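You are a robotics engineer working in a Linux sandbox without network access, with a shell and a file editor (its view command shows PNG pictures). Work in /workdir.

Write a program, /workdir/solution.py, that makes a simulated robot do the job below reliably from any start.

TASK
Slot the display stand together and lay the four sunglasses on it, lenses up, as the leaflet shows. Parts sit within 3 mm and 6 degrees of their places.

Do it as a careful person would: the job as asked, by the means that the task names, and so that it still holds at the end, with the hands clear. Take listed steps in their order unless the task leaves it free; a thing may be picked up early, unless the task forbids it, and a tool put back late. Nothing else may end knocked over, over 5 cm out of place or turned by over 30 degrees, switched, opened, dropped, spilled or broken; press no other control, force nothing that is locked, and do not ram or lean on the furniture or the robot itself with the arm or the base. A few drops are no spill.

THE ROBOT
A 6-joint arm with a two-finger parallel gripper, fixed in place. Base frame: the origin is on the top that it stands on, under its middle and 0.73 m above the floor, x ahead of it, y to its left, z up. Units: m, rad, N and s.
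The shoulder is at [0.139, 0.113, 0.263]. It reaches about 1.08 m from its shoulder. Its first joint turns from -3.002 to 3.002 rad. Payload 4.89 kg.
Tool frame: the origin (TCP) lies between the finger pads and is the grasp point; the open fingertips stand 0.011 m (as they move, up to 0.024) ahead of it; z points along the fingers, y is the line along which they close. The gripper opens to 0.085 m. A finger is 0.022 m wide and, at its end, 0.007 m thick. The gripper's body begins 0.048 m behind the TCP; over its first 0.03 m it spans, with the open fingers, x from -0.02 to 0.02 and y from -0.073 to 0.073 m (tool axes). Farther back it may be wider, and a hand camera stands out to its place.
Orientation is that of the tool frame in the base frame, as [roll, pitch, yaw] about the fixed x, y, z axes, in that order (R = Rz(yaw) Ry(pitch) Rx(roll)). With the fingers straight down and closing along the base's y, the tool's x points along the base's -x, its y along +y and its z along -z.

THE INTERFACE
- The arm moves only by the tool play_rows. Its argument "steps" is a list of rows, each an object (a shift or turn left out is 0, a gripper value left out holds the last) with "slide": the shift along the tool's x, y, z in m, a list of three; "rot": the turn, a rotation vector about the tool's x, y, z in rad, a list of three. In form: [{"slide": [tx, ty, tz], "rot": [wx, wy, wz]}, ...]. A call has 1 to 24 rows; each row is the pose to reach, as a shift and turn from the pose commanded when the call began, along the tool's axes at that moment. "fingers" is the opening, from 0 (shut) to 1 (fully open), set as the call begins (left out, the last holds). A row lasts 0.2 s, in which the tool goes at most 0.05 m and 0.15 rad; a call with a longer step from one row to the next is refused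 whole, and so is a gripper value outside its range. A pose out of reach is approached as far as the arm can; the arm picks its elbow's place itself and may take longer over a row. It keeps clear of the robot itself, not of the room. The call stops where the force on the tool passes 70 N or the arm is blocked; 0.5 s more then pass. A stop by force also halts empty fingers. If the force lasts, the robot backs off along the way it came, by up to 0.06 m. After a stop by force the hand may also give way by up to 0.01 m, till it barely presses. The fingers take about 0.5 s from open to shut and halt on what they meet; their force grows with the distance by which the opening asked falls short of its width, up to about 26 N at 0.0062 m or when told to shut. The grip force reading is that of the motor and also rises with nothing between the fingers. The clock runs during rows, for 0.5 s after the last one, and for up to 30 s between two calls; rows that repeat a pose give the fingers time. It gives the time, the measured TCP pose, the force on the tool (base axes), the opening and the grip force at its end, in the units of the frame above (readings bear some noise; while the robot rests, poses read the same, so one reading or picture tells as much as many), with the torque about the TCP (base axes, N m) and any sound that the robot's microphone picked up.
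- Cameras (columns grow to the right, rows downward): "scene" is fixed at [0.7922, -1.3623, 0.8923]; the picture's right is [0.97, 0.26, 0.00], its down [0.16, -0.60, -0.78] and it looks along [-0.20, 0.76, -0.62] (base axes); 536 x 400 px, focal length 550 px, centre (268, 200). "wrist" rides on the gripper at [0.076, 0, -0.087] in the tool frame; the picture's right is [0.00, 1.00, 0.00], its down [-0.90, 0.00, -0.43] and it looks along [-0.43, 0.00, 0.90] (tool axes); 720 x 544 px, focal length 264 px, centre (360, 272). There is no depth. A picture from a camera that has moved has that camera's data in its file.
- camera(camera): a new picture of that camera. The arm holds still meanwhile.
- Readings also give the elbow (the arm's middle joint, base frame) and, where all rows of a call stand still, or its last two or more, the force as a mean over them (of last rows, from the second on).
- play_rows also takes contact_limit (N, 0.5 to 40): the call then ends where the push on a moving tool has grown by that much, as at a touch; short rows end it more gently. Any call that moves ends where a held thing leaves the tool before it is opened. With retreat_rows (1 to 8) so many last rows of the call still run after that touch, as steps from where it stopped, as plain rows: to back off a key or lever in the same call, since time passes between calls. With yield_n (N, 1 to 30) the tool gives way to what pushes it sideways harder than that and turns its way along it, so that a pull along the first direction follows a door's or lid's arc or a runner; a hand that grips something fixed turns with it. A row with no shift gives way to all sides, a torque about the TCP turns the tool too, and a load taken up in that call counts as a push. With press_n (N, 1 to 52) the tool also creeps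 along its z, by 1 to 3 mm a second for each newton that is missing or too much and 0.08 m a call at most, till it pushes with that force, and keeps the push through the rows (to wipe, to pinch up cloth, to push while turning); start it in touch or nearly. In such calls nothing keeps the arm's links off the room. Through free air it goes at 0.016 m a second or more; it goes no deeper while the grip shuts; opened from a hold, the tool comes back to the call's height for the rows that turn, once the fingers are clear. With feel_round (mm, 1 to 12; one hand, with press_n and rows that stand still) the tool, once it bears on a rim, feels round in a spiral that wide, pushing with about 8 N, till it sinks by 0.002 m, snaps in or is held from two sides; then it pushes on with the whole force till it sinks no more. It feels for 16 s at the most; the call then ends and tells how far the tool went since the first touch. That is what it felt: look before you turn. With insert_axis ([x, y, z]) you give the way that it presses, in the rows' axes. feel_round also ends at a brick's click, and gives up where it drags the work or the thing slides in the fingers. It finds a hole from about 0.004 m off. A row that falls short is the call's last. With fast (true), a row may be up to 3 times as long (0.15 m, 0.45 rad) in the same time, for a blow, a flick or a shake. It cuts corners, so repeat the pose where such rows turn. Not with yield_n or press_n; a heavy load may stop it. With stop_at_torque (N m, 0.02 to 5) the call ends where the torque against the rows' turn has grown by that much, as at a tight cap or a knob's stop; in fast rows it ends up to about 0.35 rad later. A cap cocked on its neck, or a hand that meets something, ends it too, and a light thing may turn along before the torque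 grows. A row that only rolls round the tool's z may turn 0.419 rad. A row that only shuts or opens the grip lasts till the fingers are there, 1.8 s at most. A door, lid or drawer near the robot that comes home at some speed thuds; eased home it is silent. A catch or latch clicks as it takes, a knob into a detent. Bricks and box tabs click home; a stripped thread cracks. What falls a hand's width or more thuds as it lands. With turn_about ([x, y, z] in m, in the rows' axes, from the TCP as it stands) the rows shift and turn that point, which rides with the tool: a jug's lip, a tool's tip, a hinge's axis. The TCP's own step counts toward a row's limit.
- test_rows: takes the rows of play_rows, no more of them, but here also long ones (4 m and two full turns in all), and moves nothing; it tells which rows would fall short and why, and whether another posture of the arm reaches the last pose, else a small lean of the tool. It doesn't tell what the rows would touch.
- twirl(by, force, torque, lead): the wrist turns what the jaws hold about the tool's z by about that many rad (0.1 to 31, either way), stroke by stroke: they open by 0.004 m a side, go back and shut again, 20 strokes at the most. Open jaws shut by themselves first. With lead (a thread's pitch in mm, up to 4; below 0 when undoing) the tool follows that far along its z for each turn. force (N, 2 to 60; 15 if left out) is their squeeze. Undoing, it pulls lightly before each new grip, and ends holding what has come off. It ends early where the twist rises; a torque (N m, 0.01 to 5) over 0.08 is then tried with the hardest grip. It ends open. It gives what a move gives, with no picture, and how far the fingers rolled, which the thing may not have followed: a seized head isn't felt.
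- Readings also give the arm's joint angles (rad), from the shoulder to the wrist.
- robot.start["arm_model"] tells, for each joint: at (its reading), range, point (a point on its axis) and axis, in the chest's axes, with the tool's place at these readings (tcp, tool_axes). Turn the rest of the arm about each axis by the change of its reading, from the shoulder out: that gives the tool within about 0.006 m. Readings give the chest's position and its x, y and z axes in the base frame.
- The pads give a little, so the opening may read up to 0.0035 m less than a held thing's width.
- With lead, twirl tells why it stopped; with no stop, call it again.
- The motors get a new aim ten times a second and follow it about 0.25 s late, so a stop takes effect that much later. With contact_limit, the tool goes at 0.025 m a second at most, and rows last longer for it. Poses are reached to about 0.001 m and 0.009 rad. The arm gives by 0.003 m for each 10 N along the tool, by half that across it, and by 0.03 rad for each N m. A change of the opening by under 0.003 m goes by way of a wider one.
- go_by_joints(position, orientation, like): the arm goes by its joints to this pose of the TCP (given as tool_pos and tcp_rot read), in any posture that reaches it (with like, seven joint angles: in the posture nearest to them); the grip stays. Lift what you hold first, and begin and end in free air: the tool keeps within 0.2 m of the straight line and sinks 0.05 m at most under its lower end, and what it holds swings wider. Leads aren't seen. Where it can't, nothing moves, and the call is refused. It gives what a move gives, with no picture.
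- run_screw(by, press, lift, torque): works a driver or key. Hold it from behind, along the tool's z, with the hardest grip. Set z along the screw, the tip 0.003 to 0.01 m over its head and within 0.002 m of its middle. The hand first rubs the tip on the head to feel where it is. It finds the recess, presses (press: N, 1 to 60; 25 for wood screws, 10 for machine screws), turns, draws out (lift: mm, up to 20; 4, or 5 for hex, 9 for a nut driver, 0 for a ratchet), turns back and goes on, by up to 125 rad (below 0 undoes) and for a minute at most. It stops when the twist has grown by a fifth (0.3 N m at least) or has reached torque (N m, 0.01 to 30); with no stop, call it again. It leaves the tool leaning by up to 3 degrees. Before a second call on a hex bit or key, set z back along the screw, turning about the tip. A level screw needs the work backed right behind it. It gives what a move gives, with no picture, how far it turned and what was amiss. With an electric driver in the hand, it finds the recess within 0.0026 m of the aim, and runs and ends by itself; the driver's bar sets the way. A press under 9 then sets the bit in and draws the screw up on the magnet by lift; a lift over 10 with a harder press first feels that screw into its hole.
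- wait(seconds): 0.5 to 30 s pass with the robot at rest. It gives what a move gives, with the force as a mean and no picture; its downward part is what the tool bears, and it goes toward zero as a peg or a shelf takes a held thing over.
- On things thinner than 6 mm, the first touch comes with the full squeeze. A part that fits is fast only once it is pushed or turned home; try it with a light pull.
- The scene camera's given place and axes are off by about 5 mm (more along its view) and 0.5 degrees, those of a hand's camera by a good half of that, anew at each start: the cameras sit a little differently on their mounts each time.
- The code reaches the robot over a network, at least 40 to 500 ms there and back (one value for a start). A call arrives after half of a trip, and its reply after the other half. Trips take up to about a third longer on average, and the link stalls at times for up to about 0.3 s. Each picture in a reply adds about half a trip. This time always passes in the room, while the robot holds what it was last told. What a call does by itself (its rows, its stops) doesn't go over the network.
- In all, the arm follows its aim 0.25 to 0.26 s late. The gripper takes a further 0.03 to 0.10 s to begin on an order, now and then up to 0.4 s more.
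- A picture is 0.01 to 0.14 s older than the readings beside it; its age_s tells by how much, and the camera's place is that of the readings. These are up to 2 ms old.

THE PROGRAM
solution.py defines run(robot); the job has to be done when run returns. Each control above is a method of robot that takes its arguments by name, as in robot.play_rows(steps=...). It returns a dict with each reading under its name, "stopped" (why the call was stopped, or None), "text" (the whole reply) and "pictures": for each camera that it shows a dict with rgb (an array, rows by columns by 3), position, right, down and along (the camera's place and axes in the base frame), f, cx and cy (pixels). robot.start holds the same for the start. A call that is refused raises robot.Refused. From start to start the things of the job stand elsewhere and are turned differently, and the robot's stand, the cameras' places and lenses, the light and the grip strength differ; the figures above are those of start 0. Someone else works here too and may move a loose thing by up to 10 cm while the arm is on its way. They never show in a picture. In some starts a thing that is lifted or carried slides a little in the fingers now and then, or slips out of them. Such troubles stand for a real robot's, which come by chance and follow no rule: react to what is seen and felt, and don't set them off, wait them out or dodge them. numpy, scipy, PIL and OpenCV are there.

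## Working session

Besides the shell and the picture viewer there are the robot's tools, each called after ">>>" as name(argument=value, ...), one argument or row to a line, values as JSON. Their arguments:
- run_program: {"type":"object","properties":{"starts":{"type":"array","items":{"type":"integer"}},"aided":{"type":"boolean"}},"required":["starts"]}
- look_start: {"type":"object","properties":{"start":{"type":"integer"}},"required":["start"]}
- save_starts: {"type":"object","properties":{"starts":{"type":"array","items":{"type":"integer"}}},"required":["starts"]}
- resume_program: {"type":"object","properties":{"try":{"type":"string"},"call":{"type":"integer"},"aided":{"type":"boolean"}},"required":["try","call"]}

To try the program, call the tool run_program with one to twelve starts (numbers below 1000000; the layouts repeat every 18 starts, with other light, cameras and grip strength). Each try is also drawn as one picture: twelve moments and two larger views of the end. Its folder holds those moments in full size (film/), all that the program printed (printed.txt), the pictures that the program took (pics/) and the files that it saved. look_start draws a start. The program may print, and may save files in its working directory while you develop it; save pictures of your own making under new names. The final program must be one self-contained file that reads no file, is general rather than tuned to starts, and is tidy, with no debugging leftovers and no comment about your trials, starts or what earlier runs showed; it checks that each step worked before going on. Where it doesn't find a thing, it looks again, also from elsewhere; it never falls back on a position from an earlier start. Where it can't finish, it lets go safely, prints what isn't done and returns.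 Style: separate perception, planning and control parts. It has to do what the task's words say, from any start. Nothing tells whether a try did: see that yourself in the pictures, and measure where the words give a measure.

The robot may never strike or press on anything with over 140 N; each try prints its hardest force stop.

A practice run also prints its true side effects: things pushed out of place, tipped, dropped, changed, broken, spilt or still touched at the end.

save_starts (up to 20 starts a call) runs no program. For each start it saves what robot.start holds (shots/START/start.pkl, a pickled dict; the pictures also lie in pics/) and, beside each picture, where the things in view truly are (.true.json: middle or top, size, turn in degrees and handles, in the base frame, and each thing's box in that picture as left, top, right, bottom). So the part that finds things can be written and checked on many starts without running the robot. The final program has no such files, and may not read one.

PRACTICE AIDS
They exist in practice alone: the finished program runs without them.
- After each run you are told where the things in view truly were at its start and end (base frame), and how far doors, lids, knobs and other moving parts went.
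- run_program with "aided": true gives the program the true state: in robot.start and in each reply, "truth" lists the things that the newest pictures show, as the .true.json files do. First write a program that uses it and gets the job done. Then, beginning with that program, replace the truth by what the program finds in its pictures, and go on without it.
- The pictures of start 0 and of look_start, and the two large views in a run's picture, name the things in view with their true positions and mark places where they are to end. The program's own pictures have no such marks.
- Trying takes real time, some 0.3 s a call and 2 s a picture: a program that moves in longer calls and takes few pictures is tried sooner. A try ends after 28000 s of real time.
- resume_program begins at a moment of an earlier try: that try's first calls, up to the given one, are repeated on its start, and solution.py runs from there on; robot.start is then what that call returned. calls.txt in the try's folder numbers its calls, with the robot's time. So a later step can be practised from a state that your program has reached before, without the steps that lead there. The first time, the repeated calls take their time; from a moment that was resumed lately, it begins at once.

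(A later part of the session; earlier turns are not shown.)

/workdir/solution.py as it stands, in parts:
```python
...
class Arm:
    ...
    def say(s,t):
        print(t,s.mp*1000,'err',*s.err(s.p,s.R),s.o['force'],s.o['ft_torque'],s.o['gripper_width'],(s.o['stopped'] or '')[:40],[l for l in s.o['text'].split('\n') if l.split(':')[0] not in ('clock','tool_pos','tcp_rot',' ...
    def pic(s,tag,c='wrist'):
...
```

>>> run_program(
  starts=[27,28,29,30,31,32,33,34,35],
  aided=true,
)

```text
start 27: the program ran to its end; ended at 50 s after 38 calls; force stops 0; side effects: none; picture: runs/013_start27/film.png
truly, at the start (base frame, m): stand base middle [0.409, -0.434, 0.009], turned 87.0 degrees; stepped cheek middle [0.326, -0.117, 0.057], turned 89.0 degrees; forked post middle [0.499, -0.11, 0.075], turned 89.0 degrees; stepped cheek middle [0.326, -0.081, 0.057], turned 89.0 degrees; forked post middle [0.499, -0.054, 0.075], turned 89.0 degrees; mirror sign middle [0.344, -0.043, 0.054], turned 179.0 degrees; front rail middle [0.47, -0.758, 0.018], turned -180.0 degrees; shelf board middle [0.495, -0.667, 0.015], turned 180.0 degrees; white sunglasses middle [0.5, -0.19, 0.013], turned 172.0 degrees; front rail middle [0.298, -0.758, 0.018], turned -180.0 degrees; shelf board middle [0.309, -0.666, 0.015], turned 180.0 degrees; green sunglasses middle [0.267, -0.284, 0.013], turned -169.0 degrees; front rail middle [0.47, -0.722, 0.018], turned -180.0 degrees; shelf board middle [0.495, -0.587, 0.015], turned 180.0 degrees; purple sunglasses middle [0.483, -0.288, 0.013], turned 178.0 degrees; front rail middle [0.298, -0.722, 0.018], turned -180.0 degrees
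truly, at the end (base frame, m): stand base middle [0.409, -0.434, 0.009], turned 87.0 degrees; stepped cheek middle [0.326, -0.117, 0.057], turned 89.0 degrees; forked post middle [0.499, -0.11, 0.075], turned 89.0 degrees; stepped cheek middle [0.326, -0.081, 0.057], turned 89.0 degrees; forked post middle [0.499, -0.054, 0.075], turned 89.0 degrees; mirror sign middle [0.344, -0.043, 0.054], turned 179.0 degrees; front rail middle [0.47, -0.758, 0.018], turned -180.0 degrees; shelf board middle [0.495, -0.667, 0.015], turned 180.0 degrees; white sunglasses middle [0.5, -0.19, 0.013], turned 172.0 degrees; front rail middle [0.298, -0.758, 0.018], turned -180.0 degrees; shelf board middle [0.309, -0.666, 0.015], turned 180.0 degrees; green sunglasses middle [0.267, -0.284, 0.013], turned -169.0 degrees; front rail middle [0.47, -0.722, 0.018], turned -180.0 degrees; shelf board middle [0.495, -0.587, 0.015], turned 180.0 degrees; purple sunglasses middle [0.483, -0.288, 0.013], turned 178.0 degrees; front rail middle [0.298, -0.722, 0.018], turned -180.0 degrees

start 28: the program ran to its end; ended at 51 s after 38 calls; force stops 0; side effects: none; picture: runs/013_start28/film.png
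truly, at the start (base frame, m): stand base middle [0.363, -0.394, 0.009], turned 91.0 degrees; stepped cheek middle [0.374, -0.066, 0.057], turned 85.0 degrees; forked post middle [0.547, -0.074, 0.075], turned 85.0 degrees; stepped cheek middle [0.378, -0.03, 0.057], turned 85.0 degrees; forked post middle [0.553, -0.018, 0.075], turned 85.0 degrees; mirror sign middle [0.399, 0.006, 0.054], turned 175.0 degrees; front rail middle [0.482, -0.706, 0.018], turned -180.0 degrees; shelf board middle [0.478, -0.611, 0.015], turned 180.0 degrees; white sunglasses middle [0.469, -0.15, 0.013], turned -179.0 degrees; front rail middle [0.31, -0.707, 0.018], turned -180.0 degrees; shelf board middle [0.292, -0.611, 0.015], turned 180.0 degrees; green sunglasses middle [0.3, -0.245, 0.013], turned -176.0 degrees; front rail middle [0.482, -0.67, 0.018], turned -180.0 degrees; shelf board middle [0.478, -0.531, 0.015], turned 180.0 degrees; purple sunglasses middle [0.502, -0.219, 0.013], turned -172.0 degrees; front rail middle [0.31, -0.671, 0.018], turned -180.0 degrees
truly, at the end (base frame, m): stand base middle [0.363, -0.394, 0.009], turned 91.0 degrees; stepped cheek middle [0.374, -0.066, 0.057], turned 85.0 degrees; forked post middle [0.547, -0.074, 0.075], turned 85.0 degrees; stepped cheek middle [0.378, -0.03, 0.057], turned 85.0 degrees; forked post middle [0.553, -0.018, 0.075], turned 85.0 degrees; mirror sign middle [0.399, 0.006, 0.054], turned 175.0 degrees; front rail middle [0.482, -0.706, 0.018], turned -180.0 degrees; shelf board middle [0.478, -0.611, 0.015], turned 180.0 degrees; white sunglasses middle [0.469, -0.15, 0.013], turned -179.0 degrees; front rail middle [0.31, -0.707, 0.018], turned -180.0 degrees; shelf board middle [0.292, -0.611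, 0.015], turned 180.0 degrees; green sunglasses middle [0.3, -0.245, 0.013], turned -176.0 degrees; front rail middle [0.482, -0.67, 0.018], turned -180.0 degrees; shelf board middle [0.478, -0.531, 0.015], turned 180.0 degrees; purple sunglasses middle [0.502, -0.219, 0.013], turned -172.0 degrees; front rail middle [0.31, -0.671, 0.018], turned -180.0 degrees

start 29: the program ran to its end; ended at 48 s after 38 calls; force stops 0; side effects: none; picture: runs/013_start29/film.png
truly, at the start (base frame, m): stand base middle [0.347, -0.384, 0.009], turned 92.0 degrees; stepped cheek middle [0.328, -0.071, 0.057], turned 87.0 degrees; forked post middle [0.501, -0.074, 0.075], turned 87.0 degrees; stepped cheek middle [0.33, -0.035, 0.057], turned 87.0 degrees; forked post middle [0.504, -0.018, 0.075], turned 87.0 degrees; mirror sign middle [0.35, 0.001, 0.054], turned 177.0 degrees; front rail middle [0.394, -0.707, 0.018], turned -178.0 degrees; shelf board middle [0.428, -0.602, 0.015], turned -179.0 degrees; white sunglasses middle [0.433, -0.168, 0.013], turned 179.0 degrees; front rail middle [0.222, -0.714, 0.018], turned -178.0 degrees; shelf board middle [0.242, -0.606, 0.015], turned -179.0 degrees; green sunglasses middle [0.22, -0.25, 0.013], turned 179.0 degrees; front rail middle [0.392, -0.671, 0.018], turned -178.0 degrees; shelf board middle [0.426, -0.522, 0.015], turned -179.0 degrees; purple sunglasses middle [0.414, -0.237, 0.013], turned -176.0 degrees; front rail middle [0.22, -0.678, 0.018], turned -178.0 degrees
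truly, at the end (base frame, m): stand base middle [0.347, -0.384, 0.009], turned 92.0 degrees; stepped cheek middle [0.328, -0.071, 0.057], turned 87.0 degrees; forked post middle [0.501, -0.074, 0.075], turned 87.0 degrees; stepped cheek middle [0.33, -0.035, 0.057], turned 87.0 degrees; forked post middle [0.504, -0.018, 0.075], turned 87.0 degrees; mirror sign middle [0.35, 0.001, 0.054], turned 177.0 degrees; front rail middle [0.394, -0.707, 0.018], turned -178.0 degrees; shelf board middle [0.428, -0.602, 0.015], turned -179.0 degrees; white sunglasses middle [0.433, -0.168, 0.013], turned 179.0 degrees; front rail middle [0.222, -0.714, 0.018], turned -178.0 degrees; shelf board middle [0.242, -0.606, 0.015], turned -179.0 degrees; green sunglasses middle [0.22, -0.25, 0.013], turned 179.0 degrees; front rail middle [0.392, -0.671, 0.018], turned -178.0 degrees; shelf board middle [0.426, -0.522, 0.015], turned -179.0 degrees; purple sunglasses middle [0.414, -0.237, 0.013], turned -176.0 degrees; front rail middle [0.22, -0.678, 0.018], turned -178.0 degrees

start 30: the program ran to its end; ended at 53 s after 38 calls; force stops 0; side effects: none; picture: runs/013_start30/film.png
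truly, at the start (base frame, m): stand base middle [0.398, -0.443, 0.009], turned 88.0 degrees; stepped cheek middle [0.363, -0.123, 0.057], turned 94.0 degrees; forked post middle [0.535, -0.103, 0.075], turned 94.0 degrees; stepped cheek middle [0.36, -0.087, 0.057], turned 94.0 degrees; forked post middle [0.531, -0.048, 0.075], turned 94.0 degrees; mirror sign middle [0.376, -0.048, 0.054], turned -176.0 degrees; front rail middle [0.493, -0.763, 0.018], turned -180.0 degrees; shelf board middle [0.528, -0.661, 0.015], turned 180.0 degrees; white sunglasses middle [0.508, -0.212, 0.013], turned -179.0 degrees; front rail middle [0.321, -0.764, 0.018], turned -180.0 degrees; shelf board middle [0.342, -0.661, 0.015], turned 180.0 degrees; green sunglasses middle [0.333, -0.277, 0.013], turned -180.0 degrees; front rail middle [0.493, -0.727, 0.018], turned -180.0 degrees; shelf board middle [0.528, -0.581, 0.015], turned 180.0 degrees; purple sunglasses middle [0.506, -0.283, 0.013], turned -170.0 degrees; front rail middle [0.321, -0.728, 0.018], turned -180.0 degrees
truly, at the end (base frame, m): stand base middle [0.398, -0.443, 0.009], turned 88.0 degrees; stepped cheek middle [0.363, -0.123, 0.057], turned 94.0 degrees; forked post middle [0.535, -0.103, 0.075], turned 94.0 degrees; stepped cheek middle [0.36, -0.087, 0.057], turned 94.0 degrees; forked post middle [0.531, -0.048, 0.075], turned 94.0 degrees; mirror sign middle [0.376, -0.048, 0.054], turned -176.0 degrees; front rail middle [0.493, -0.763, 0.018], turned -180.0 degrees; shelf board middle [0.528, -0.661, 0.015], turned 180.0 degrees; white sunglasses middle [0.508, -0.212, 0.013], turned -179.0 degrees; front rail middle [0.321, -0.764, 0.018], turned -180.0 degrees; shelf board middle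 [0.342, -0.661, 0.015], turned 180.0 degrees; green sunglasses middle [0.333, -0.277, 0.013], turned -180.0 degrees; front rail middle [0.493, -0.727, 0.018], turned -180.0 degrees; shelf board middle [0.528, -0.581, 0.015], turned 180.0 degrees; purple sunglasses middle [0.506, -0.283, 0.013], turned -170.0 degrees; front rail middle [0.321, -0.728, 0.018], turned -180.0 degrees

start 31: the program ran to its end; ended at 44 s after 38 calls; force stops 0; side effects: none; picture: runs/013_start31/film.png
truly, at the start (base frame, m): stand base middle [0.414, -0.426, 0.009], turned 86.0 degrees; stepped cheek middle [0.303, -0.149, 0.057], turned 92.0 degrees; forked post middle [0.476, -0.134, 0.075], turned 92.0 degrees; stepped cheek middle [0.302, -0.113, 0.057], turned 92.0 degrees; forked post middle [0.474, -0.078, 0.075], turned 92.0 degrees; mirror sign middle [0.318, -0.075, 0.054], turned -178.0 degrees; front rail middle [0.511, -0.759, 0.018], turned -178.0 degrees; shelf board middle [0.54, -0.651, 0.015], turned -179.0 degrees; white sunglasses middle [0.552, -0.221, 0.013], turned 180.0 degrees; front rail middle [0.339, -0.764, 0.018], turned -178.0 degrees; shelf board middle [0.354, -0.654, 0.015], turned -179.0 degrees; green sunglasses middle [0.358, -0.284, 0.013], turned 175.0 degrees; front rail middle [0.51, -0.723, 0.018], turned -178.0 degrees; shelf board middle [0.538, -0.571, 0.015], turned -179.0 degrees; purple sunglasses middle [0.541, -0.287, 0.013], turned 179.0 degrees; front rail middle [0.338, -0.728, 0.018], turned -178.0 degrees
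truly, at the end (base frame, m): stand base middle [0.414, -0.426, 0.009], turned 86.0 degrees; stepped cheek middle [0.303, -0.149, 0.057], turned 92.0 degrees; forked post middle [0.476, -0.134, 0.075], turned 92.0 degrees; stepped cheek middle [0.302, -0.113, 0.057], turned 92.0 degrees; forked post middle [0.474, -0.078, 0.075], turned 92.0 degrees; mirror sign middle [0.318, -0.075, 0.054], turned -178.0 degrees; front rail middle [0.511, -0.759, 0.018], turned -178.0 degrees; shelf board middle [0.54, -0.651, 0.015], turned -179.0 degrees; white sunglasses middle [0.552, -0.221, 0.013], turned 180.0 degrees; front rail middle [0.339, -0.764, 0.018], turned -178.0 degrees; shelf board middle [0.354, -0.654, 0.015], turned -179.0 degrees; green sunglasses middle [0.358, -0.284, 0.013], turned 175.0 degrees; front rail middle [0.51, -0.723, 0.018], turned -178.0 degrees; shelf board middle [0.538, -0.571, 0.015], turned -179.0 degrees; purple sunglasses middle [0.541, -0.287, 0.013], turned 179.0 degrees; front rail middle [0.338, -0.728, 0.018], turned -178.0 degrees

start 32: the program ran to its end; ended at 61 s after 38 calls; force stops 0; side effects: none; picture: runs/013_start32/film.png
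truly, at the start (base frame, m): stand base middle [0.399, -0.421, 0.009], turned 91.0 degrees; stepped cheek middle [0.347, -0.127, 0.057], turned 91.0 degrees; forked post middle [0.52, -0.116, 0.075], turned 91.0 degrees; stepped cheek middle [0.347, -0.091, 0.057], turned 91.0 degrees; forked post middle [0.519, -0.061, 0.075], turned 91.0 degrees; mirror sign middle [0.364, -0.054, 0.054], turned -179.0 degrees; front rail middle [0.532, -0.761, 0.018], turned 179.0 degrees; shelf board middle [0.547, -0.643, 0.015], turned -176.0 degrees; white sunglasses middle [0.511, -0.203, 0.013], turned -169.0 degrees; front rail middle [0.36, -0.758, 0.018], turned 179.0 degrees; shelf board middle [0.361, -0.656, 0.015], turned -176.0 degrees; green sunglasses middle [0.346, -0.29, 0.013], turned -179.0 degrees; front rail middle [0.532, -0.725, 0.018], turned 179.0 degrees; shelf board middle [0.541, -0.564, 0.015], turned -176.0 degrees; purple sunglasses middle [0.503, -0.294, 0.013], turned 180.0 degrees; front rail middle [0.36, -0.722, 0.018], turned 179.0 degrees
truly, at the end (base frame, m): stand base middle [0.399, -0.421, 0.009], turned 91.0 degrees; stepped cheek middle [0.347, -0.127, 0.057], turned 91.0 degrees; forked post middle [0.52, -0.116, 0.075], turned 91.0 degrees; stepped cheek middle [0.347, -0.091, 0.057], turned 91.0 degrees; forked post middle [0.519, -0.061, 0.075], turned 91.0 degrees; mirror sign middle [0.364, -0.054, 0.054], turned -179.0 degrees; front rail middle [0.532, -0.761, 0.018], turned 179.0 degrees; shelf board middle [0.547, -0.643, 0.015], turned -176.0 degrees; white sunglasses middle [0.511, -0.203, 0.013], turned -169.0 degrees; front rail middle [0.36, -0.758, 0.018], turned 179.0 degrees; shelf board middle [0.361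, -0.656, 0.015], turned -176.0 degrees; green sunglasses middle [0.346, -0.29, 0.013], turned -179.0 degrees; front rail middle [0.532, -0.725, 0.018], turned 179.0 degrees; shelf board middle [0.541, -0.564, 0.015], turned -176.0 degrees; purple sunglasses middle [0.503, -0.294, 0.013], turned 180.0 degrees; front rail middle [0.36, -0.722, 0.018], turned 179.0 degrees

start 33: the program ran to its end; ended at 57 s after 38 calls; force stops 0; side effects: none; picture: runs/013_start33/film.png
truly, at the start (base frame, m): stand base middle [0.426, -0.436, 0.009], turned 89.0 degrees; stepped cheek middle [0.304, -0.118, 0.057], turned 98.0 degrees; forked post middle [0.474, -0.086, 0.075], turned 98.0 degrees; stepped cheek middle [0.299, -0.082, 0.057], turned 98.0 degrees; forked post middle [0.466, -0.031, 0.075], turned 98.0 degrees; mirror sign middle [0.312, -0.043, 0.054], turned -172.0 degrees; front rail middle [0.485, -0.754, 0.018], turned -177.0 degrees; shelf board middle [0.477, -0.661, 0.015], turned -180.0 degrees; white sunglasses middle [0.486, -0.218, 0.013], turned -165.0 degrees; front rail middle [0.313, -0.761, 0.018], turned -177.0 degrees; shelf board middle [0.291, -0.661, 0.015], turned -180.0 degrees; green sunglasses middle [0.312, -0.278, 0.013], turned -174.0 degrees; front rail middle [0.484, -0.718, 0.018], turned -177.0 degrees; shelf board middle [0.477, -0.581, 0.015], turned -180.0 degrees; purple sunglasses middle [0.468, -0.306, 0.013], turned -178.0 degrees; front rail middle [0.312, -0.725, 0.018], turned -177.0 degrees
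truly, at the end (base frame, m): stand base middle [0.426, -0.436, 0.009], turned 89.0 degrees; stepped cheek middle [0.304, -0.118, 0.057], turned 98.0 degrees; forked post middle [0.474, -0.086, 0.075], turned 98.0 degrees; stepped cheek middle [0.299, -0.082, 0.057], turned 98.0 degrees; forked post middle [0.466, -0.031, 0.075], turned 98.0 degrees; mirror sign middle [0.312, -0.043, 0.054], turned -172.0 degrees; front rail middle [0.485, -0.754, 0.018], turned -177.0 degrees; shelf board middle [0.477, -0.661, 0.015], turned -180.0 degrees; white sunglasses middle [0.486, -0.218, 0.013], turned -165.0 degrees; front rail middle [0.313, -0.761, 0.018], turned -177.0 degrees; shelf board middle [0.291, -0.661, 0.015], turned -180.0 degrees; green sunglasses middle [0.312, -0.278, 0.013], turned -174.0 degrees; front rail middle [0.484, -0.718, 0.018], turned -177.0 degrees; shelf board middle [0.477, -0.581, 0.015], turned -180.0 degrees; purple sunglasses middle [0.468, -0.306, 0.013], turned -178.0 degrees; front rail middle [0.312, -0.725, 0.018], turned -177.0 degrees

start 34: the program ran to its end; ended at 51 s after 38 calls; force stops 0; side effects: none; picture: runs/013_start34/film.png
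truly, at the start (base frame, m): stand base middle [0.434, -0.446, 0.009], turned 91.0 degrees; stepped cheek middle [0.316, -0.132, 0.057], turned 90.0 degrees; forked post middle [0.489, -0.124, 0.075], turned 90.0 degrees; stepped cheek middle [0.316, -0.096, 0.057], turned 90.0 degrees; forked post middle [0.489, -0.068, 0.075], turned 90.0 degrees; mirror sign middle [0.334, -0.059, 0.054], turned -180.0 degrees; front rail middle [0.501, -0.767, 0.018], turned 178.0 degrees; shelf board middle [0.528, -0.661, 0.015], turned 180.0 degrees; white sunglasses middle [0.518, -0.184, 0.013], turned 179.0 degrees; front rail middle [0.329, -0.76, 0.018], turned 178.0 degrees; shelf board middle [0.342, -0.661, 0.015], turned 180.0 degrees; green sunglasses middle [0.282, -0.3, 0.013], turned 161.0 degrees; front rail middle [0.503, -0.731, 0.018], turned 178.0 degrees; shelf board middle [0.528, -0.581, 0.015], turned 180.0 degrees; purple sunglasses middle [0.485, -0.304, 0.013], turned 177.0 degrees; front rail middle [0.331, -0.724, 0.018], turned 178.0 degrees
truly, at the end (base frame, m): stand base middle [0.434, -0.446, 0.009], turned 91.0 degrees; stepped cheek middle [0.316, -0.132, 0.057], turned 90.0 degrees; forked post middle [0.489, -0.124, 0.075], turned 90.0 degrees; stepped cheek middle [0.316, -0.096, 0.057], turned 90.0 degrees; forked post middle [0.489, -0.068, 0.075], turned 90.0 degrees; mirror sign middle [0.334, -0.059, 0.054], turned -180.0 degrees; front rail middle [0.501, -0.767, 0.018], turned 178.0 degrees; shelf board middle [0.528, -0.661, 0.015], turned 180.0 degrees; white sunglasses middle [0.518, -0.184, 0.013], turned 179.0 degrees; front rail middle [0.329, -0.76, 0.018], turned 178.0 degrees; shelf board middle [0.342, -0.661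, 0.015], turned 180.0 degrees; green sunglasses middle [0.282, -0.3, 0.013], turned 161.0 degrees; front rail middle [0.503, -0.731, 0.018], turned 178.0 degrees; shelf board middle [0.528, -0.581, 0.015], turned 180.0 degrees; purple sunglasses middle [0.485, -0.304, 0.013], turned 177.0 degrees; front rail middle [0.331, -0.724, 0.018], turned 178.0 degrees

start 35: the program ran to its end; ended at 50 s after 38 calls; force stops 0; side effects: none; picture: runs/013_start35/film.png
truly, at the start (base frame, m): stand base middle [0.469, -0.431, 0.009], turned 84.0 degrees; stepped cheek middle [0.343, -0.132, 0.057], turned 95.0 degrees; forked post middle [0.514, -0.109, 0.075], turned 95.0 degrees; stepped cheek middle [0.339, -0.096, 0.057], turned 95.0 degrees; forked post middle [0.509, -0.053, 0.075], turned 95.0 degrees; mirror sign middle [0.354, -0.057, 0.054], turned -175.0 degrees; front rail middle [0.545, -0.765, 0.018], turned 180.0 degrees; shelf board middle [0.549, -0.672, 0.015], turned -179.0 degrees; white sunglasses middle [0.554, -0.212, 0.013], turned -169.0 degrees; front rail middle [0.373, -0.765, 0.018], turned 180.0 degrees; shelf board middle [0.363, -0.674, 0.015], turned -179.0 degrees; green sunglasses middle [0.356, -0.293, 0.013], turned -180.0 degrees; front rail middle [0.545, -0.729, 0.018], turned 180.0 degrees; shelf board middle [0.548, -0.592, 0.015], turned -179.0 degrees; purple sunglasses middle [0.562, -0.292, 0.013], turned -179.0 degrees; front rail middle [0.373, -0.729, 0.018], turned 180.0 degrees
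truly, at the end (base frame, m): stand base middle [0.469, -0.431, 0.009], turned 84.0 degrees; stepped cheek middle [0.343, -0.132, 0.057], turned 95.0 degrees; forked post middle [0.514, -0.109, 0.075], turned 95.0 degrees; stepped cheek middle [0.339, -0.096, 0.057], turned 95.0 degrees; forked post middle [0.509, -0.053, 0.075], turned 95.0 degrees; mirror sign middle [0.354, -0.057, 0.054], turned -175.0 degrees; front rail middle [0.545, -0.765, 0.018], turned 180.0 degrees; shelf board middle [0.549, -0.672, 0.015], turned -179.0 degrees; white sunglasses middle [0.554, -0.212, 0.013], turned -169.0 degrees; front rail middle [0.373, -0.765, 0.018], turned 180.0 degrees; shelf board middle [0.363, -0.674, 0.015], turned -179.0 degrees; green sunglasses middle [0.356, -0.293, 0.013], turned -180.0 degrees; front rail middle [0.545, -0.729, 0.018], turned 180.0 degrees; shelf board middle [0.548, -0.592, 0.015], turned -179.0 degrees; purple sunglasses middle [0.562, -0.292, 0.013], turned -179.0 degrees; front rail middle [0.373, -0.729, 0.018], turned 180.0 degrees
```

```bash
cd /workdir; grep -h "out of reach" runs/01[13]_start*/printed.txt; cat > tmp/data.py <<'E'
import pickle,glob,json,cv2,numpy as np
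RUNS=[d for d in sorted(glob.glob('/workdir/runs/01[13]_start*')) if not d.endswith('start19')]
def load(d):
    L=pickle.load(open(d+'/log.pkl','rb')); F=sorted(glob.glob(d+'/pics/*_wrist.png'))[1:]
    assert len(F)==len(L),(len(F),len(L))
    for l,f in zip(L,F): l['pic']['rgb']=cv2.imread(f)[:,:,::-1].copy()
    return L
def montage(ims,n=3,scale=0.7,name='/workdir/tmp/a.png'):
    ims=[cv2.resize(i,None,fx=scale,fy=scale,interpolation=cv2.INTER_AREA if scale<1 else cv2.INTER_CUBIC) for i in ims]
    while len(ims)%n: ims.append(ims[0]*0)
    cv2.imwrite(name,np.vstack([np.hstack(ims[i:i+n]) for i in range(0,len(ims),n)])[:,:,::-1])
E
python - <<'E'
import sys; sys.path.insert(0,'/workdir/tmp')
from data import *
montage([load(d)[0]['pic']['rgb'][:340,80:640] for d in RUNS],4,0.8)
E
```

```text
(no output)
```

View /workdir/tmp/a.png

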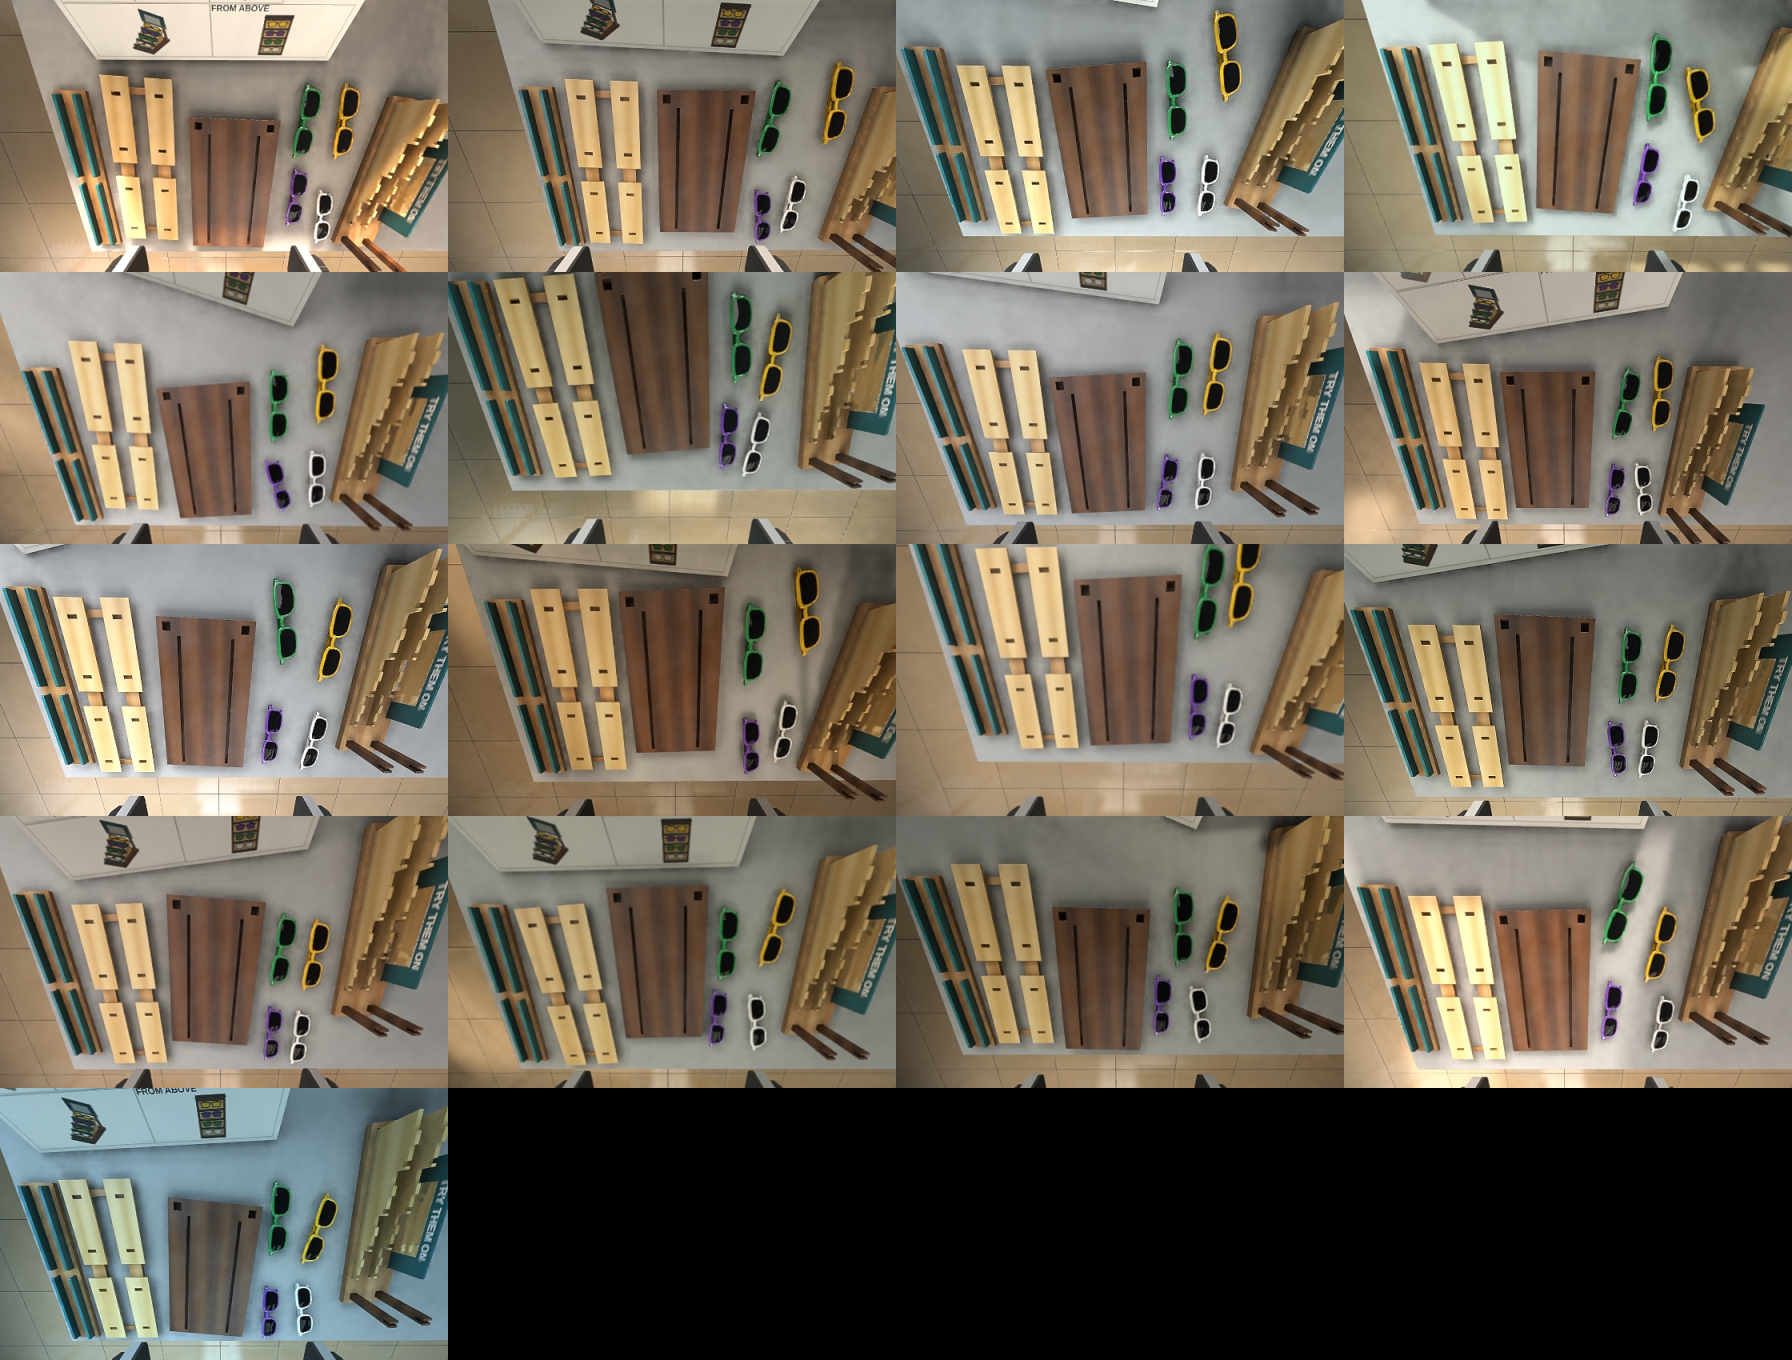

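```bash
mkdir -p /workdir/tmp/src; cd /workdir/tmp/src; cat > a_geometry.py <<'E'
"""Slots the display stand together and lays the four sunglasses on it.

Lengths are millimetres, angles radians, and a pose is a 4x4 matrix. The stand's own frame has its origin on the
table under the middle of the base, x towards the lowest step, y across the steps and z up.
"""
import itertools

import cv2
import numpy as np
from scipy.spatial.transform import Rotation

inv = np.linalg.inv


# ======================================================================================================================
# Geometry
# ======================================================================================================================

def frame(x=0.0, y=0.0, z=0.0, roll=0.0, pitch=0.0, yaw=0.0):
    pose = np.eye(4)
    pose[:3, :3] = Rotation.from_euler('xyz', [roll, pitch, yaw]).as_matrix()
    pose[:3, 3] = x, y, z
    return pose


def motion(twist):
    """The pose given by a shift and a rotation vector."""
    pose = np.eye(4)
    pose[:3, :3] = Rotation.from_rotvec(twist[3:]).as_matrix()
    pose[:3, 3] = twist[:3]
    return pose


def twist_of(pose):
    return np.r_[pose[:3, 3], Rotation.from_matrix(pose[:3, :3]).as_rotvec()]


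def carry(pose, points):
    return points @ pose[:3, :3].T + pose[:3, 3]


def heading(pose):
    return np.arctan2(pose[1, 0], pose[0, 0])


def raised(pose, height):
    return frame(z=height) @ pose


def distance(a, b):
    return np.linalg.norm(a[:3, 3] - b[:3, 3])


def box(x, y, z):
    """A box as its lowest and highest corner. A single number stands for a span of that size about zero."""
    return np.array([sorted(s) if np.ndim(s) else (-s / 2, s / 2) for s in (x, y, z)], float).T


def span(middle, size):
    return middle - size / 2, middle + size / 2


def corners(block):
    return np.array(list(itertools.product(*block.T)))


def ticks(low, high, spacing, margin):
    margin = min(margin, 0.4 * (high - low))
    return np.linspace(low + margin, high - margin, max(2, int((high - low - 2 * margin) / spacing) + 1))


class Solid:
    """Disjoint blocks with disjoint pockets cut into them."""

    def __init__(self, blocks, pockets=()):
        self.blocks = np.array(blocks)
        self.boxes = np.array([*blocks, *pockets])
        self.signs = np.r_[np.ones(len(blocks)), -np.ones(len(pockets))]
        self.bounds = np.array([self.blocks[:, 0].min(0), self.blocks[:, 1].max(0)])

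    def contains(self, points):
        points = points[:, None]
        return ((points > self.boxes[:, 0]) & (points < self.boxes[:, 1])).all(2) @ self.signs > 0

    def thickness_between(self, eye, points):
        """How much material lies on the straight way from the eye to each point."""
        rays = points - eye
        bounds = (self.boxes - eye)[None] / np.where(abs(rays) < 1e-9, 1e-9, rays)[:, None, None]
        enter, leave = bounds.min(2).max(2).clip(0, 1), bounds.max(2).min(2).clip(0, 1)
        return (leave - enter).clip(0) @ self.signs * np.linalg.norm(rays, axis=1)

    def gap_to(self, points):
        """The least distance of the points from the blocks, negative inside."""
        outside = np.maximum(self.blocks[:, 0] - points[:, None], points[:, None] - self.blocks[:, 1])
        return (np.linalg.norm(outside.clip(0), axis=2) + outside.max(2).clip(None, 0)).min()

    def edge_points(self, spacing=3.0):
        """Points on the edges as rows of (place, direction, normal of one face, normal of the other)."""
        rows, unit = [], np.eye(3)
        quadrants = list(itertools.product((-1, 1), repeat=2))
        for block, axis, (i, j) in itertools.product(self.boxes, range(3), itertools.product((0, 1), repeat=2)):
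            a, b = (axis + 1) % 3, (axis + 2) % 3
            places = (ticks(*block[:, axis], spacing, 1.5)[:, None] * unit[axis]
                      + block[i, a] * unit[a] + block[j, b] * unit[b])
            filled = np.array([self.contains(places + 0.01 * (s * unit[a] + t * unit[b])) for s, t in quadrants]).T
            for place, around in zip(places, filled):
                if around.sum() == 1:
                    s, t = quadrants[around.argmax()]
                    rows.append((place, unit[axis], -s * unit[a], -t * unit[b]))
        return np.array(rows)

    def face_points(self, spacing=8.0, margin=2.5):
        """Points on the faces as rows of (place, normal)."""
        rows = []
        for block, axis, side in itertools.product(self.blocks, range(3), (0, 1)):
            normal = np.eye(3)[axis] * (2 * side - 1)
            axes = [[block[side, k]] if k == axis else ticks(*block[:, k], spacing, margin) for k in range(3)]
            places = np.array(list(itertools.product(*axes)))
            bare = self.contains(places - 0.01 * normal) & ~self.contains(places + 0.01 * normal)
            rows += [(place, normal) for place in places[bare]]
        return np.array(rows)


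class Shape:
    """What a kind of part looks like: its body, its visible edges and patches of known colour."""

    def __init__(self, solid, colours, edges=None):
        self.solid = solid
        self.edges = solid.edge_points() if edges is None else edges
        self.colours = {colours: solid.face_points()} if isinstance(colours, str) else colours
        direction = abs(self.edges[:, 1]).argmax(1)
        self.weights = np.bincount(direction)[direction] ** -0.5


# ======================================================================================================================
# The kit
# ======================================================================================================================

STEPS = range(4)
STEP_DEPTH, STEP_RISE, LOWEST_STEP = 63.0, 22.0, 38.0
BASE_TOP, POCKET_FLOOR = 18.0, 4.0
CHEEK_X, CHEEK_Y, POST_X, POST_Y = 9.8, 50.0, -133.3, 72.0
NOTCH_X, TAB_X = 120.5, 91.4


def step_top(step):
    return LOWEST_STEP + STEP_RISE * step


def base_shape():
    depth = POCKET_FLOOR, BASE_TOP
    grooves = [box(span(CHEEK_X, 257.4), span(side * CHEEK_Y, 6.8), depth) for side in (-1, 1)]
    holes = [box(span(POST_X, 14.8), span(side * POST_Y, 14.8), depth) for side in (-1, 1)]
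    return Shape(Solid([box(296, 180, (0, BASE_TOP))], grooves + holes), 'walnut')


def cheek_shape():
    blocks, notches = [], []
    for step in STEPS:
        back, top = STEP_DEPTH * step, step_top(step) - 57
        blocks.append(box((127.8 - back, -128 if step == 3 else 127.8 - back - STEP_DEPTH), 6, (-53, top)))
        blocks.append(box(span(TAB_X - back, 16), 6, (top, top + 6)))
        notches.append(box(span(NOTCH_X - back, 6.8), 6, (top - 7, top)))
    return Shape(Solid(blocks, notches), 'birch')


def sign_shape():
    solid = Solid([box(190, 4, 100)], [box(span(side * POST_Y, 14.8), 4, (-50, -41)) for side in (-1, 1)])
    faces = solid.face_points()
    beside_mirror = (abs(faces[:, 0, 0]) > 66) | (faces[:, 0, 2] > 46)
    return Shape(solid, {'teal': faces[beside_mirror]})


BASE = base_shape()
CHEEK = cheek_shape()
RAIL = Shape(Solid([box(156, 6, 28)], [box(span(side * CHEEK_Y, 6.8), 6, (-14, -7)) for side in (-1, 1)]), 'teal')
BOARD = Shape(Solid([box(156, 50, 6)], [box(span(side * CHEEK_Y, 7), 17, 6) for side in (-1, 1)]), 'birch')
POST = Shape(Solid([box(14, 14, 145)], [box(4.8, 14, (54.5, 72.5))]), 'walnut')
SIGN = sign_shape()
E
cat > b_perception.py <<'E'


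# ======================================================================================================================
# Perception
# ======================================================================================================================

NOMINAL_MOUNT = np.array([[0, -0.9028, -0.43, 76.4], [1, 0, 0, 0], [0, -0.43, 0.9028, -87.8], [0, 0, 0, 1]])


def finger_reach(opening):
    """How far the fingertips stand ahead of the tool's origin."""
    return np.sqrt(57.5 ** 2 - (opening / 2 - 5.7) ** 2) - 33.0


def hand_solid(opening):
    tip, half = finger_reach(opening), opening / 2
    blocks = [box(40, 2 * max(67, half + 32), (tip - 102, tip - 66)), box(76, 90, (tip - 220, tip - 102))]
    for side in (-1, 1):
        for width, inner, outer, low, high in ((22, 0, 7.5, 0, 18), (22, 0, 10, 18, 28), (24, 0, 13.5, 28, 37),
                                               (34, 0, 24, 37, 44), (36, -half, 32, 44, 54), (40, -half, 40, 54, 66)):
            blocks.append(box(width, (side * (half + inner), side * (half + outer)), (tip - high, tip - low)))
    return Solid(blocks)


class Camera:
    """What is learnt about the wrist camera on the job: how it sits on its mount, and its colour cast."""

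    def __init__(self):
        self.correction = np.eye(4)
        self.cast = np.zeros(2)


class View:
    """One wrist picture, with the maps that shapes are matched against."""

    def __init__(self, picture, opening, camera):
        self.camera = camera
        self.focal = picture['f']
        self.centre = np.array([picture['cx'], picture['cy']]) - 0.5
        self.reported = np.eye(4)
        axes = np.array([picture[name] for name in ('right', 'down', 'along')]).T
        self.reported[:3, :3] = Rotation.from_matrix(axes).as_matrix()
        self.reported[:3, 3] = 1000 * np.array(picture['position'])
        self.tool = self.reported @ inv(NOMINAL_MOUNT)
        self.hand = hand_solid(opening)
        self.image = np.asarray(picture['rgb'], np.float32)
        logs = np.log(cv2.GaussianBlur(self.image, (0, 0), 0.8) + 16)
        self.chroma = logs[..., ::2] - logs[..., 1:2]
        self.brightness = logs.max(2) - np.median(logs[:len(logs) // 2].max(2))
        self._trace_edges(logs)
        self._maps = {}

    def _trace_edges(self, logs):
        slope_x, slope_y = (cv2.Sobel(logs, cv2.CV_32F, *order) / 8 for order in ((1, 0), (0, 1)))
        noise = np.median(np.hypot(slope_x, slope_y).max(2))
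        threshold = 1000 * max(0.02, 3.5 * noise)
        edges = cv2.Canny((1000 * slope_x).astype(np.int16), (1000 * slope_y).astype(np.int16), 0.6 * threshold,
                          threshold, L2gradient=True)
        self.edge_distance, nearest = cv2.distanceTransformWithLabels(255 - edges, cv2.DIST_L2, 5,
                                                                      labelType=cv2.DIST_LABEL_PIXEL)
        doubled = ((slope_x + 1j * slope_y) ** 2).sum(2)[edges > 0]
        self.edge_angle = np.r_[0, doubled / abs(doubled)].astype(np.complex64)[nearest]

    @property
    def pose(self):
        return self.reported @ self.camera.correction

    def pixels(self, seen):
        """The pixels of points given in the camera's frame."""
        return seen[..., :2] / np.maximum(seen[..., 2:], 1.0) * self.focal + self.centre

    def project(self, points):
        return self.pixels(carry(inv(self.pose), points))

    def free_area(self):
        """Where the picture shows neither its own border nor the hand."""
        if 'free' not in self._maps:
            free = np.zeros(self.image.shape[:2], np.uint8)
            free[4:-4, 4:-4] = 1
            for block in self.hand.blocks:
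                seen = carry(inv(self.pose) @ self.tool, corners(block))
                if seen[:, 2].min() > 5:
                    cv2.fillConvexPoly(free, cv2.convexHull(self.pixels(seen).astype(np.int32)), 0)
            self._maps['free'] = cv2.erode(free, np.ones((3, 3), np.uint8)) > 0
        return self._maps['free']

    def index(self, pixels):
        rows, columns = self.image.shape[:2]
        whole = (pixels + 0.5).astype(np.int32)
        return whole[..., 1].clip(0, rows - 1), whole[..., 0].clip(0, columns - 1)

    def visible(self, points, bodies):
        """Which points show in the picture, given the (solid, pose) pairs that may hide them."""
        shown = self.free_area()[self.index(self.project(points))]
        for solid, pose in bodies:
            local = inv(pose)
            shown[shown] = solid.thickness_between(carry(local, self.pose[:3, 3]), carry(local, points[shown])) < 0.3
        return shown

    def colour_match(self, colour):
        """For each pixel, how well it fits a named colour, from 0 to 1."""
        if colour not in self._maps:
            features = np.dstack([self.chroma - self.camera.cast, self.brightness])
            low, high = np.array(COLOURS[colour]).T
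            excess = np.maximum(low - features, features - high).clip(0) / (0.06, 0.06, 0.2)
            self._maps[colour] = np.exp(-0.5 * (excess ** 2).sum(2)).astype(np.float32)
        return self._maps[colour]

    def nearest_edges(self, pixels, normals, reach):
        """Searches along the normals; gives the offset of the best colour step and its strength."""
        offsets = np.arange(-reach - 1, reach + 1.01, 0.25)
        profile = 0
        for aside in (-1, 0, 1):
            line = (pixels + aside * normals[:, ::-1] * (1, -1))[:, None] + normals[:, None] * offsets[:, None]
            profile = profile + cv2.remap(self.image, line.astype(np.float32), None, cv2.INTER_CUBIC) / 3
        slope = np.linalg.norm(profile[:, 4:] - profile[:, :-4], axis=2)
        before, at, after, offsets = slope[:, :-2], slope[:, 1:-1], slope[:, 2:], offsets[3:-3]
        peaks = np.where((at >= before) & (at > after), at, 0)
        best = np.arange(len(pixels)), (np.sqrt(peaks) * np.exp(-0.5 * (offsets / reach) ** 2)).argmax(1)
        fraction = 0.5 * (before - after)[best] / np.minimum((before - 2 * at + after)[best], -1e-6)
        return offsets[best[1]] + 0.25 * fraction.clip(-1, 1), peaks[best]


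def learn_colour_cast(view, area):
    """The commonest tint within an area of the grey table is the camera's cast."""
    (x0, y0), (x1, y1) = area
    points = np.array(list(itertools.product(np.arange(x0, x1, 5), np.arange(y0, y1, 5), [0])))
    tints = view.chroma[view.index(view.project(points[view.visible(points, [])]))]
    crowd = (np.linalg.norm(tints[::20, None] - tints, axis=2) < 0.04).sum(1)
    view.camera.cast = tints[np.linalg.norm(tints - tints[::20][crowd.argmax()], axis=1) < 0.06].mean(0)


class EdgeMatches:
    """The visible edge points of some posed shapes, each paired with an edge in one picture."""

    def __init__(self, view, members, pose, others, reach):
        self.view = view
        bodies = [(shape.solid, pose @ place) for shape, place in members] + list(others)
        points = np.vstack([carry(place, shape.edges[:, 0]) for shape, place in members])
        tangents = np.vstack([shape.edges[:, 1] @ place[:3, :3].T for shape, place in members])
        shown = view.visible(carry(pose, points), bodies)
        pixels = view.project(carry(pose, points))
        along = view.project(carry(pose, points + 0.1 * tangents)) - pixels
        length = np.linalg.norm(along, axis=1)
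        shown &= length > 0.015
        self.expected = shown.sum()
        points, pixels = points[shown], pixels[shown]
        normals = along[shown, ::-1] * (1, -1) / length[shown, None]
        offsets, strength = view.nearest_edges(pixels, normals, reach) if shown.any() else np.zeros((2, 0))
        found = strength > 5
        self.points, self.normals = points[found], normals[found]
        self.targets = (pixels + normals * offsets[:, None])[found]
        self.weights = (strength[found] / 25).clip(0, 1) * (length[shown][found] * 10).clip(0, 1)

    def residuals(self, pose):
        """Pixel errors, and their derivatives by a twist of the body and by one of the camera."""
        relative = inv(self.view.pose) @ pose
        seen = carry(relative, self.points)
        errors = ((self.view.pixels(seen) - self.targets) * self.normals).sum(1)
        depth = seen[:, 2:]
        pull = np.c_[self.normals, -(self.normals * seen[:, :2]).sum(1, keepdims=True) / depth]
        pull *= self.view.focal / depth
        local = pull @ relative[:3, :3]
        return errors, np.c_[local, np.cross(self.points, local)], -np.c_[pull, np.cross(seen, pull)]


class Fit:
    """A measured pose, the share of its visible edges that the pictures bear out, and how many were visible."""

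    def __init__(self, pose, support, visible, spread):
        self.pose, self.support, self.visible, self.spread = pose, support, visible, spread


def refine(members, guess, views, freedom, others=(), reaches=(4, 2.5, 1.5, 1.5), calibrate=False):
    """Fits a rigid group of (shape, place) members to the edges in the views.

    The freedom tells how far the pose may be expected to lie from the guess along and about each of its axes.
    With calibrate, the way the camera sits on its mount is fitted too.
    """
    pose, camera = guess, views[0].camera
    mount_freedom = np.repeat((5.0, 0.01), 3) if calibrate else np.zeros(6)
    prior = 1 / np.maximum(np.r_[freedom, mount_freedom], 1e-7) ** 2
    for reach in reaches:
        matches = [EdgeMatches(view, members, pose, others, reach) for view in views]
        weights = np.concatenate([match.weights for match in matches])
        for _ in range(5):
            errors, by_body, by_camera = map(np.concatenate, zip(*(match.residuals(pose) for match in matches)))
            jacobian = np.c_[by_body, by_camera]
            weighted = jacobian.T * weights / (1 + (errors / (0.3 * reach)) ** 2)
            offset = np.r_[twist_of(inv(guess) @ pose), twist_of(camera.correction) * calibrate]
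            information = weighted @ jacobian + np.diag(prior)
            step = -np.linalg.solve(information, weighted @ errors + prior * offset)
            pose = pose @ motion(step[:6])
            camera.correction = camera.correction @ motion(step[6:] * calibrate)
    visible = sum(match.expected for match in matches)
    return Fit(pose, (abs(errors) < 0.9).sum() / max(visible, 1), visible, np.sqrt(np.diag(inv(information)))[:6])
E
cd ..; cat > build.py <<'E'
import glob,sys
def source(dev=False):
    return ''.join(open(f).read() for f in sorted(glob.glob('/workdir/tmp/src/[a-y]_*.py'))+(['/workdir/tmp/src/z_dev.py'] if dev else []))
if __name__=='__main__': open('/workdir/solution.py','w').write(source(len(sys.argv)>1))
E
cat > env.py <<'E'
import sys,time; sys.path.insert(0,'/workdir/tmp')
from data import *
import build
open('/workdir/tmp/_all.py','w').write(build.source())
from _all import *
np.set_printoptions(precision=2,suppress=True,linewidth=170)
def views_of(L,cam): return [View(l['pic'],l['o']['gripper_width']*1000,cam) for l in L]
def truth_of(L):
    t=L[0]['truth']; return t['things'] if isinstance(t,dict) else t
KIND={'stand base':(BASE,90),'stepped cheek':(CHEEK,90),'front rail':(RAIL,0),'shelf board':(BOARD,0),'forked post':(POST,90),'mirror sign':(SIGN,0)}
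def tpose(q):
    y0=KIND.get(q['name'],(0,0))[1]; c=np.array(q['centre'])*1000
    if q['name']=='stand base': c[2]=0
    return frame(*c,yaw=np.radians((q['yaw']-y0+90)%180-90))
def draw(view,items,scale=2,others=()):
    im=cv2.resize(view.image.astype(np.uint8),None,fx=scale,fy=scale,interpolation=cv2.INTER_CUBIC)
    for sh,T in items:
        P=carry(T,sh.edges[:,0]); ok=view.visible(P,[(s.solid,t) for s,t in items])
        for q in view.project(P[ok]): cv2.circle(im,tuple(int(v) for v in (q+0.5)*scale*8-4),6,(255,0,255),-1,cv2.LINE_AA,3)
    return im
def p6(T): t=twist_of(T); return np.r_[t[:3],t[3:]*1000]
E
cat > t1.py <<'E'
from env import *
import pickle
out={}
for d in RUNS:
    L=load(d); cam=Camera(); t=time.time(); V=views_of(L,cam); T=truth_of(L); t1=time.time()-t
    learn_colour_cast(V[0],((200,-750),(550,-50)))
    g=tpose([q for q in T if q['name']=='stand base'][0]); fr=np.array([10,10,0,0,0,.05])
    t=time.time()
    f=refine([(BASE,np.eye(4))],g,V[:1],fr,reaches=(6,4,2))
    f=refine([(BASE,np.eye(4))],f.pose,V[:4],fr,reaches=(10,7,4,2.5,1.5,1.5),calibrate=True)
    each=[p6(inv(f.pose)@refine([(BASE,np.eye(4))],f.pose,[v],fr,reaches=(2,1.5)).pose)[[0,1,5]] for v in V[:6]]
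    print(d[-2:],round(f.support,2),f.visible,p6(inv(g)@f.pose)[[0,1,5]],p6(cam.correction),cam.cast,'single',np.abs(each[1:4]).max(0),np.abs(each[4:]).max(0),round(t1,2),round(time.time()-t,2))
    out[d]=(cam.correction,cam.cast,f.pose)
pickle.dump(out,open('/workdir/tmp/cal.pkl','wb'))
E
python t1.py
```

```text
18 1.0 2800 [0.48 0.53 6.1 ] [ 2.96  2.13 -5.37  1.87  4.38 -4.14] [ 0.08 -0.1 ] single [0.05 0.03 0.78] [1.9  0.5  0.68] 0.86 0.22
20 1.0 2744 [ 0.15 -0.04  3.67] [ 1.94  3.49  5.4  -3.11 -1.99  8.46] [ 0.03 -0.07] single [0.15 0.02 0.25] [1.32 0.17 0.45] 0.83 0.21
21 1.0 2732 [-0.51 -0.14 -8.03] [ 4.76 -1.9  -5.51 -1.34  0.86  1.23] [-0.03 -0.01] single [0.06 0.01 0.15] [0.17 0.61 1.07] 0.74 0.22
22 1.0 2750 [-0.66  0.81 -4.76] [-2.81 -0.63 -2.58 -2.05 -6.43 -3.78] [-0.04 -0.04] single [0.08 0.04 0.21] [0.19 0.6  0.47] 0.72 0.21
23 1.0 2737 [-0.18 -0.21 -2.99] [-0.27  0.07  0.92  4.15 -4.36 -0.34] [ 0.02 -0.03] single [0.06 0.03 0.23] [0.71 0.12 0.48] 0.73 0.21
24 0.99 2669 [-0.32 -0.75 -8.27] [-1.6   1.83 -1.63  1.   -6.67  4.14] [-0.02 -0.05] single [0.09 0.03 0.42] [1.02 0.92 0.83] 0.75 0.21
25 1.0 2731 [ 0.65  0.32 -2.39] [ 2.04  1.76  6.33  2.56  5.63 -1.76] [-0.01 -0.01] single [0.24 0.07 0.36] [1.25 0.22 0.76] 0.76 0.22
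26 1.0 2744 [-0.64  0.32 -0.21] [-2.12 -0.02 -4.98  1.78  1.87 -1.11] [ 0.03 -0.05] single [0.05 0.01 0.37] [0.66 0.38 1.  ] 0.78 0.23
27 1.0 2735 [-0.18  0.41  6.89] [ 1.86 -0.62 -0.27 -1.93  0.79  1.34] [-0.01  0.01] single [0.3  0.09 0.1 ] [0.63 0.13 0.89] 0.81 0.23
28 1.0 2732 [-0.09 -0.6   8.09] [ 0.28 -0.66  4.42  3.42  1.52  4.58] [ 0.07 -0.12] single [0.11 0.05 0.22] [0.17 0.36 1.46] 0.79 0.23
29 1.0 2738 [-0.57  0.57  3.21] [ 0.01 -0.78  1.94 -2.76 -2.98 -2.09] [ 0.01 -0.04] single [0.11 0.09 0.37] [0.65 0.32 0.28] 0.81 0.24
30 1.0 2730 [0.01 0.34 5.83] [ 1.57 -3.01 -0.01  0.42  1.3  -0.87] [-0.01 -0.06] single [0.34 0.1  0.23] [0.99 0.35 1.33] 0.79 0.22
31 1.0 2734 [ 0.27 -0.02 -5.66] [-1.17 -0.81 -0.02  2.74  1.31  4.56] [ 0.04 -0.05] single [0.04 0.02 0.46] [0.89 0.29 1.09] 0.76 0.22
32 1.0 2733 [-0.27  0.36  0.09] [ 1.72 -1.85  3.71 -3.79 -1.93  3.64] [ 0.   -0.08] single [0.22 0.08 0.56] [1.13 0.72 1.06] 0.75 0.22
33 1.0 2725 [ -0.05   0.39 -12.1 ] [ 0.73 -3.14  0.02  6.57 -2.89  3.7 ] [ 0.02 -0.08] single [0.22 0.07 0.19] [1.55 0.51 0.42] 0.78 0.22
34 1.0 2731 [-0.1   0.42  2.32] [ 0.1  -5.17  4.73 -4.12 -0.14 -2.65] [ 0.04 -0.06] single [0.18 0.03 0.35] [1.16 0.29 0.49] 0.77 0.23
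35 1.0 2736 [ 0.61  0.43 -0.65] [-1.32 -0.64  5.42  0.83 -0.97  6.12] [-0.19  0.07] single [0.19 0.08 0.29] [1.49 0.64 0.1 ] 0.75 0.22
```

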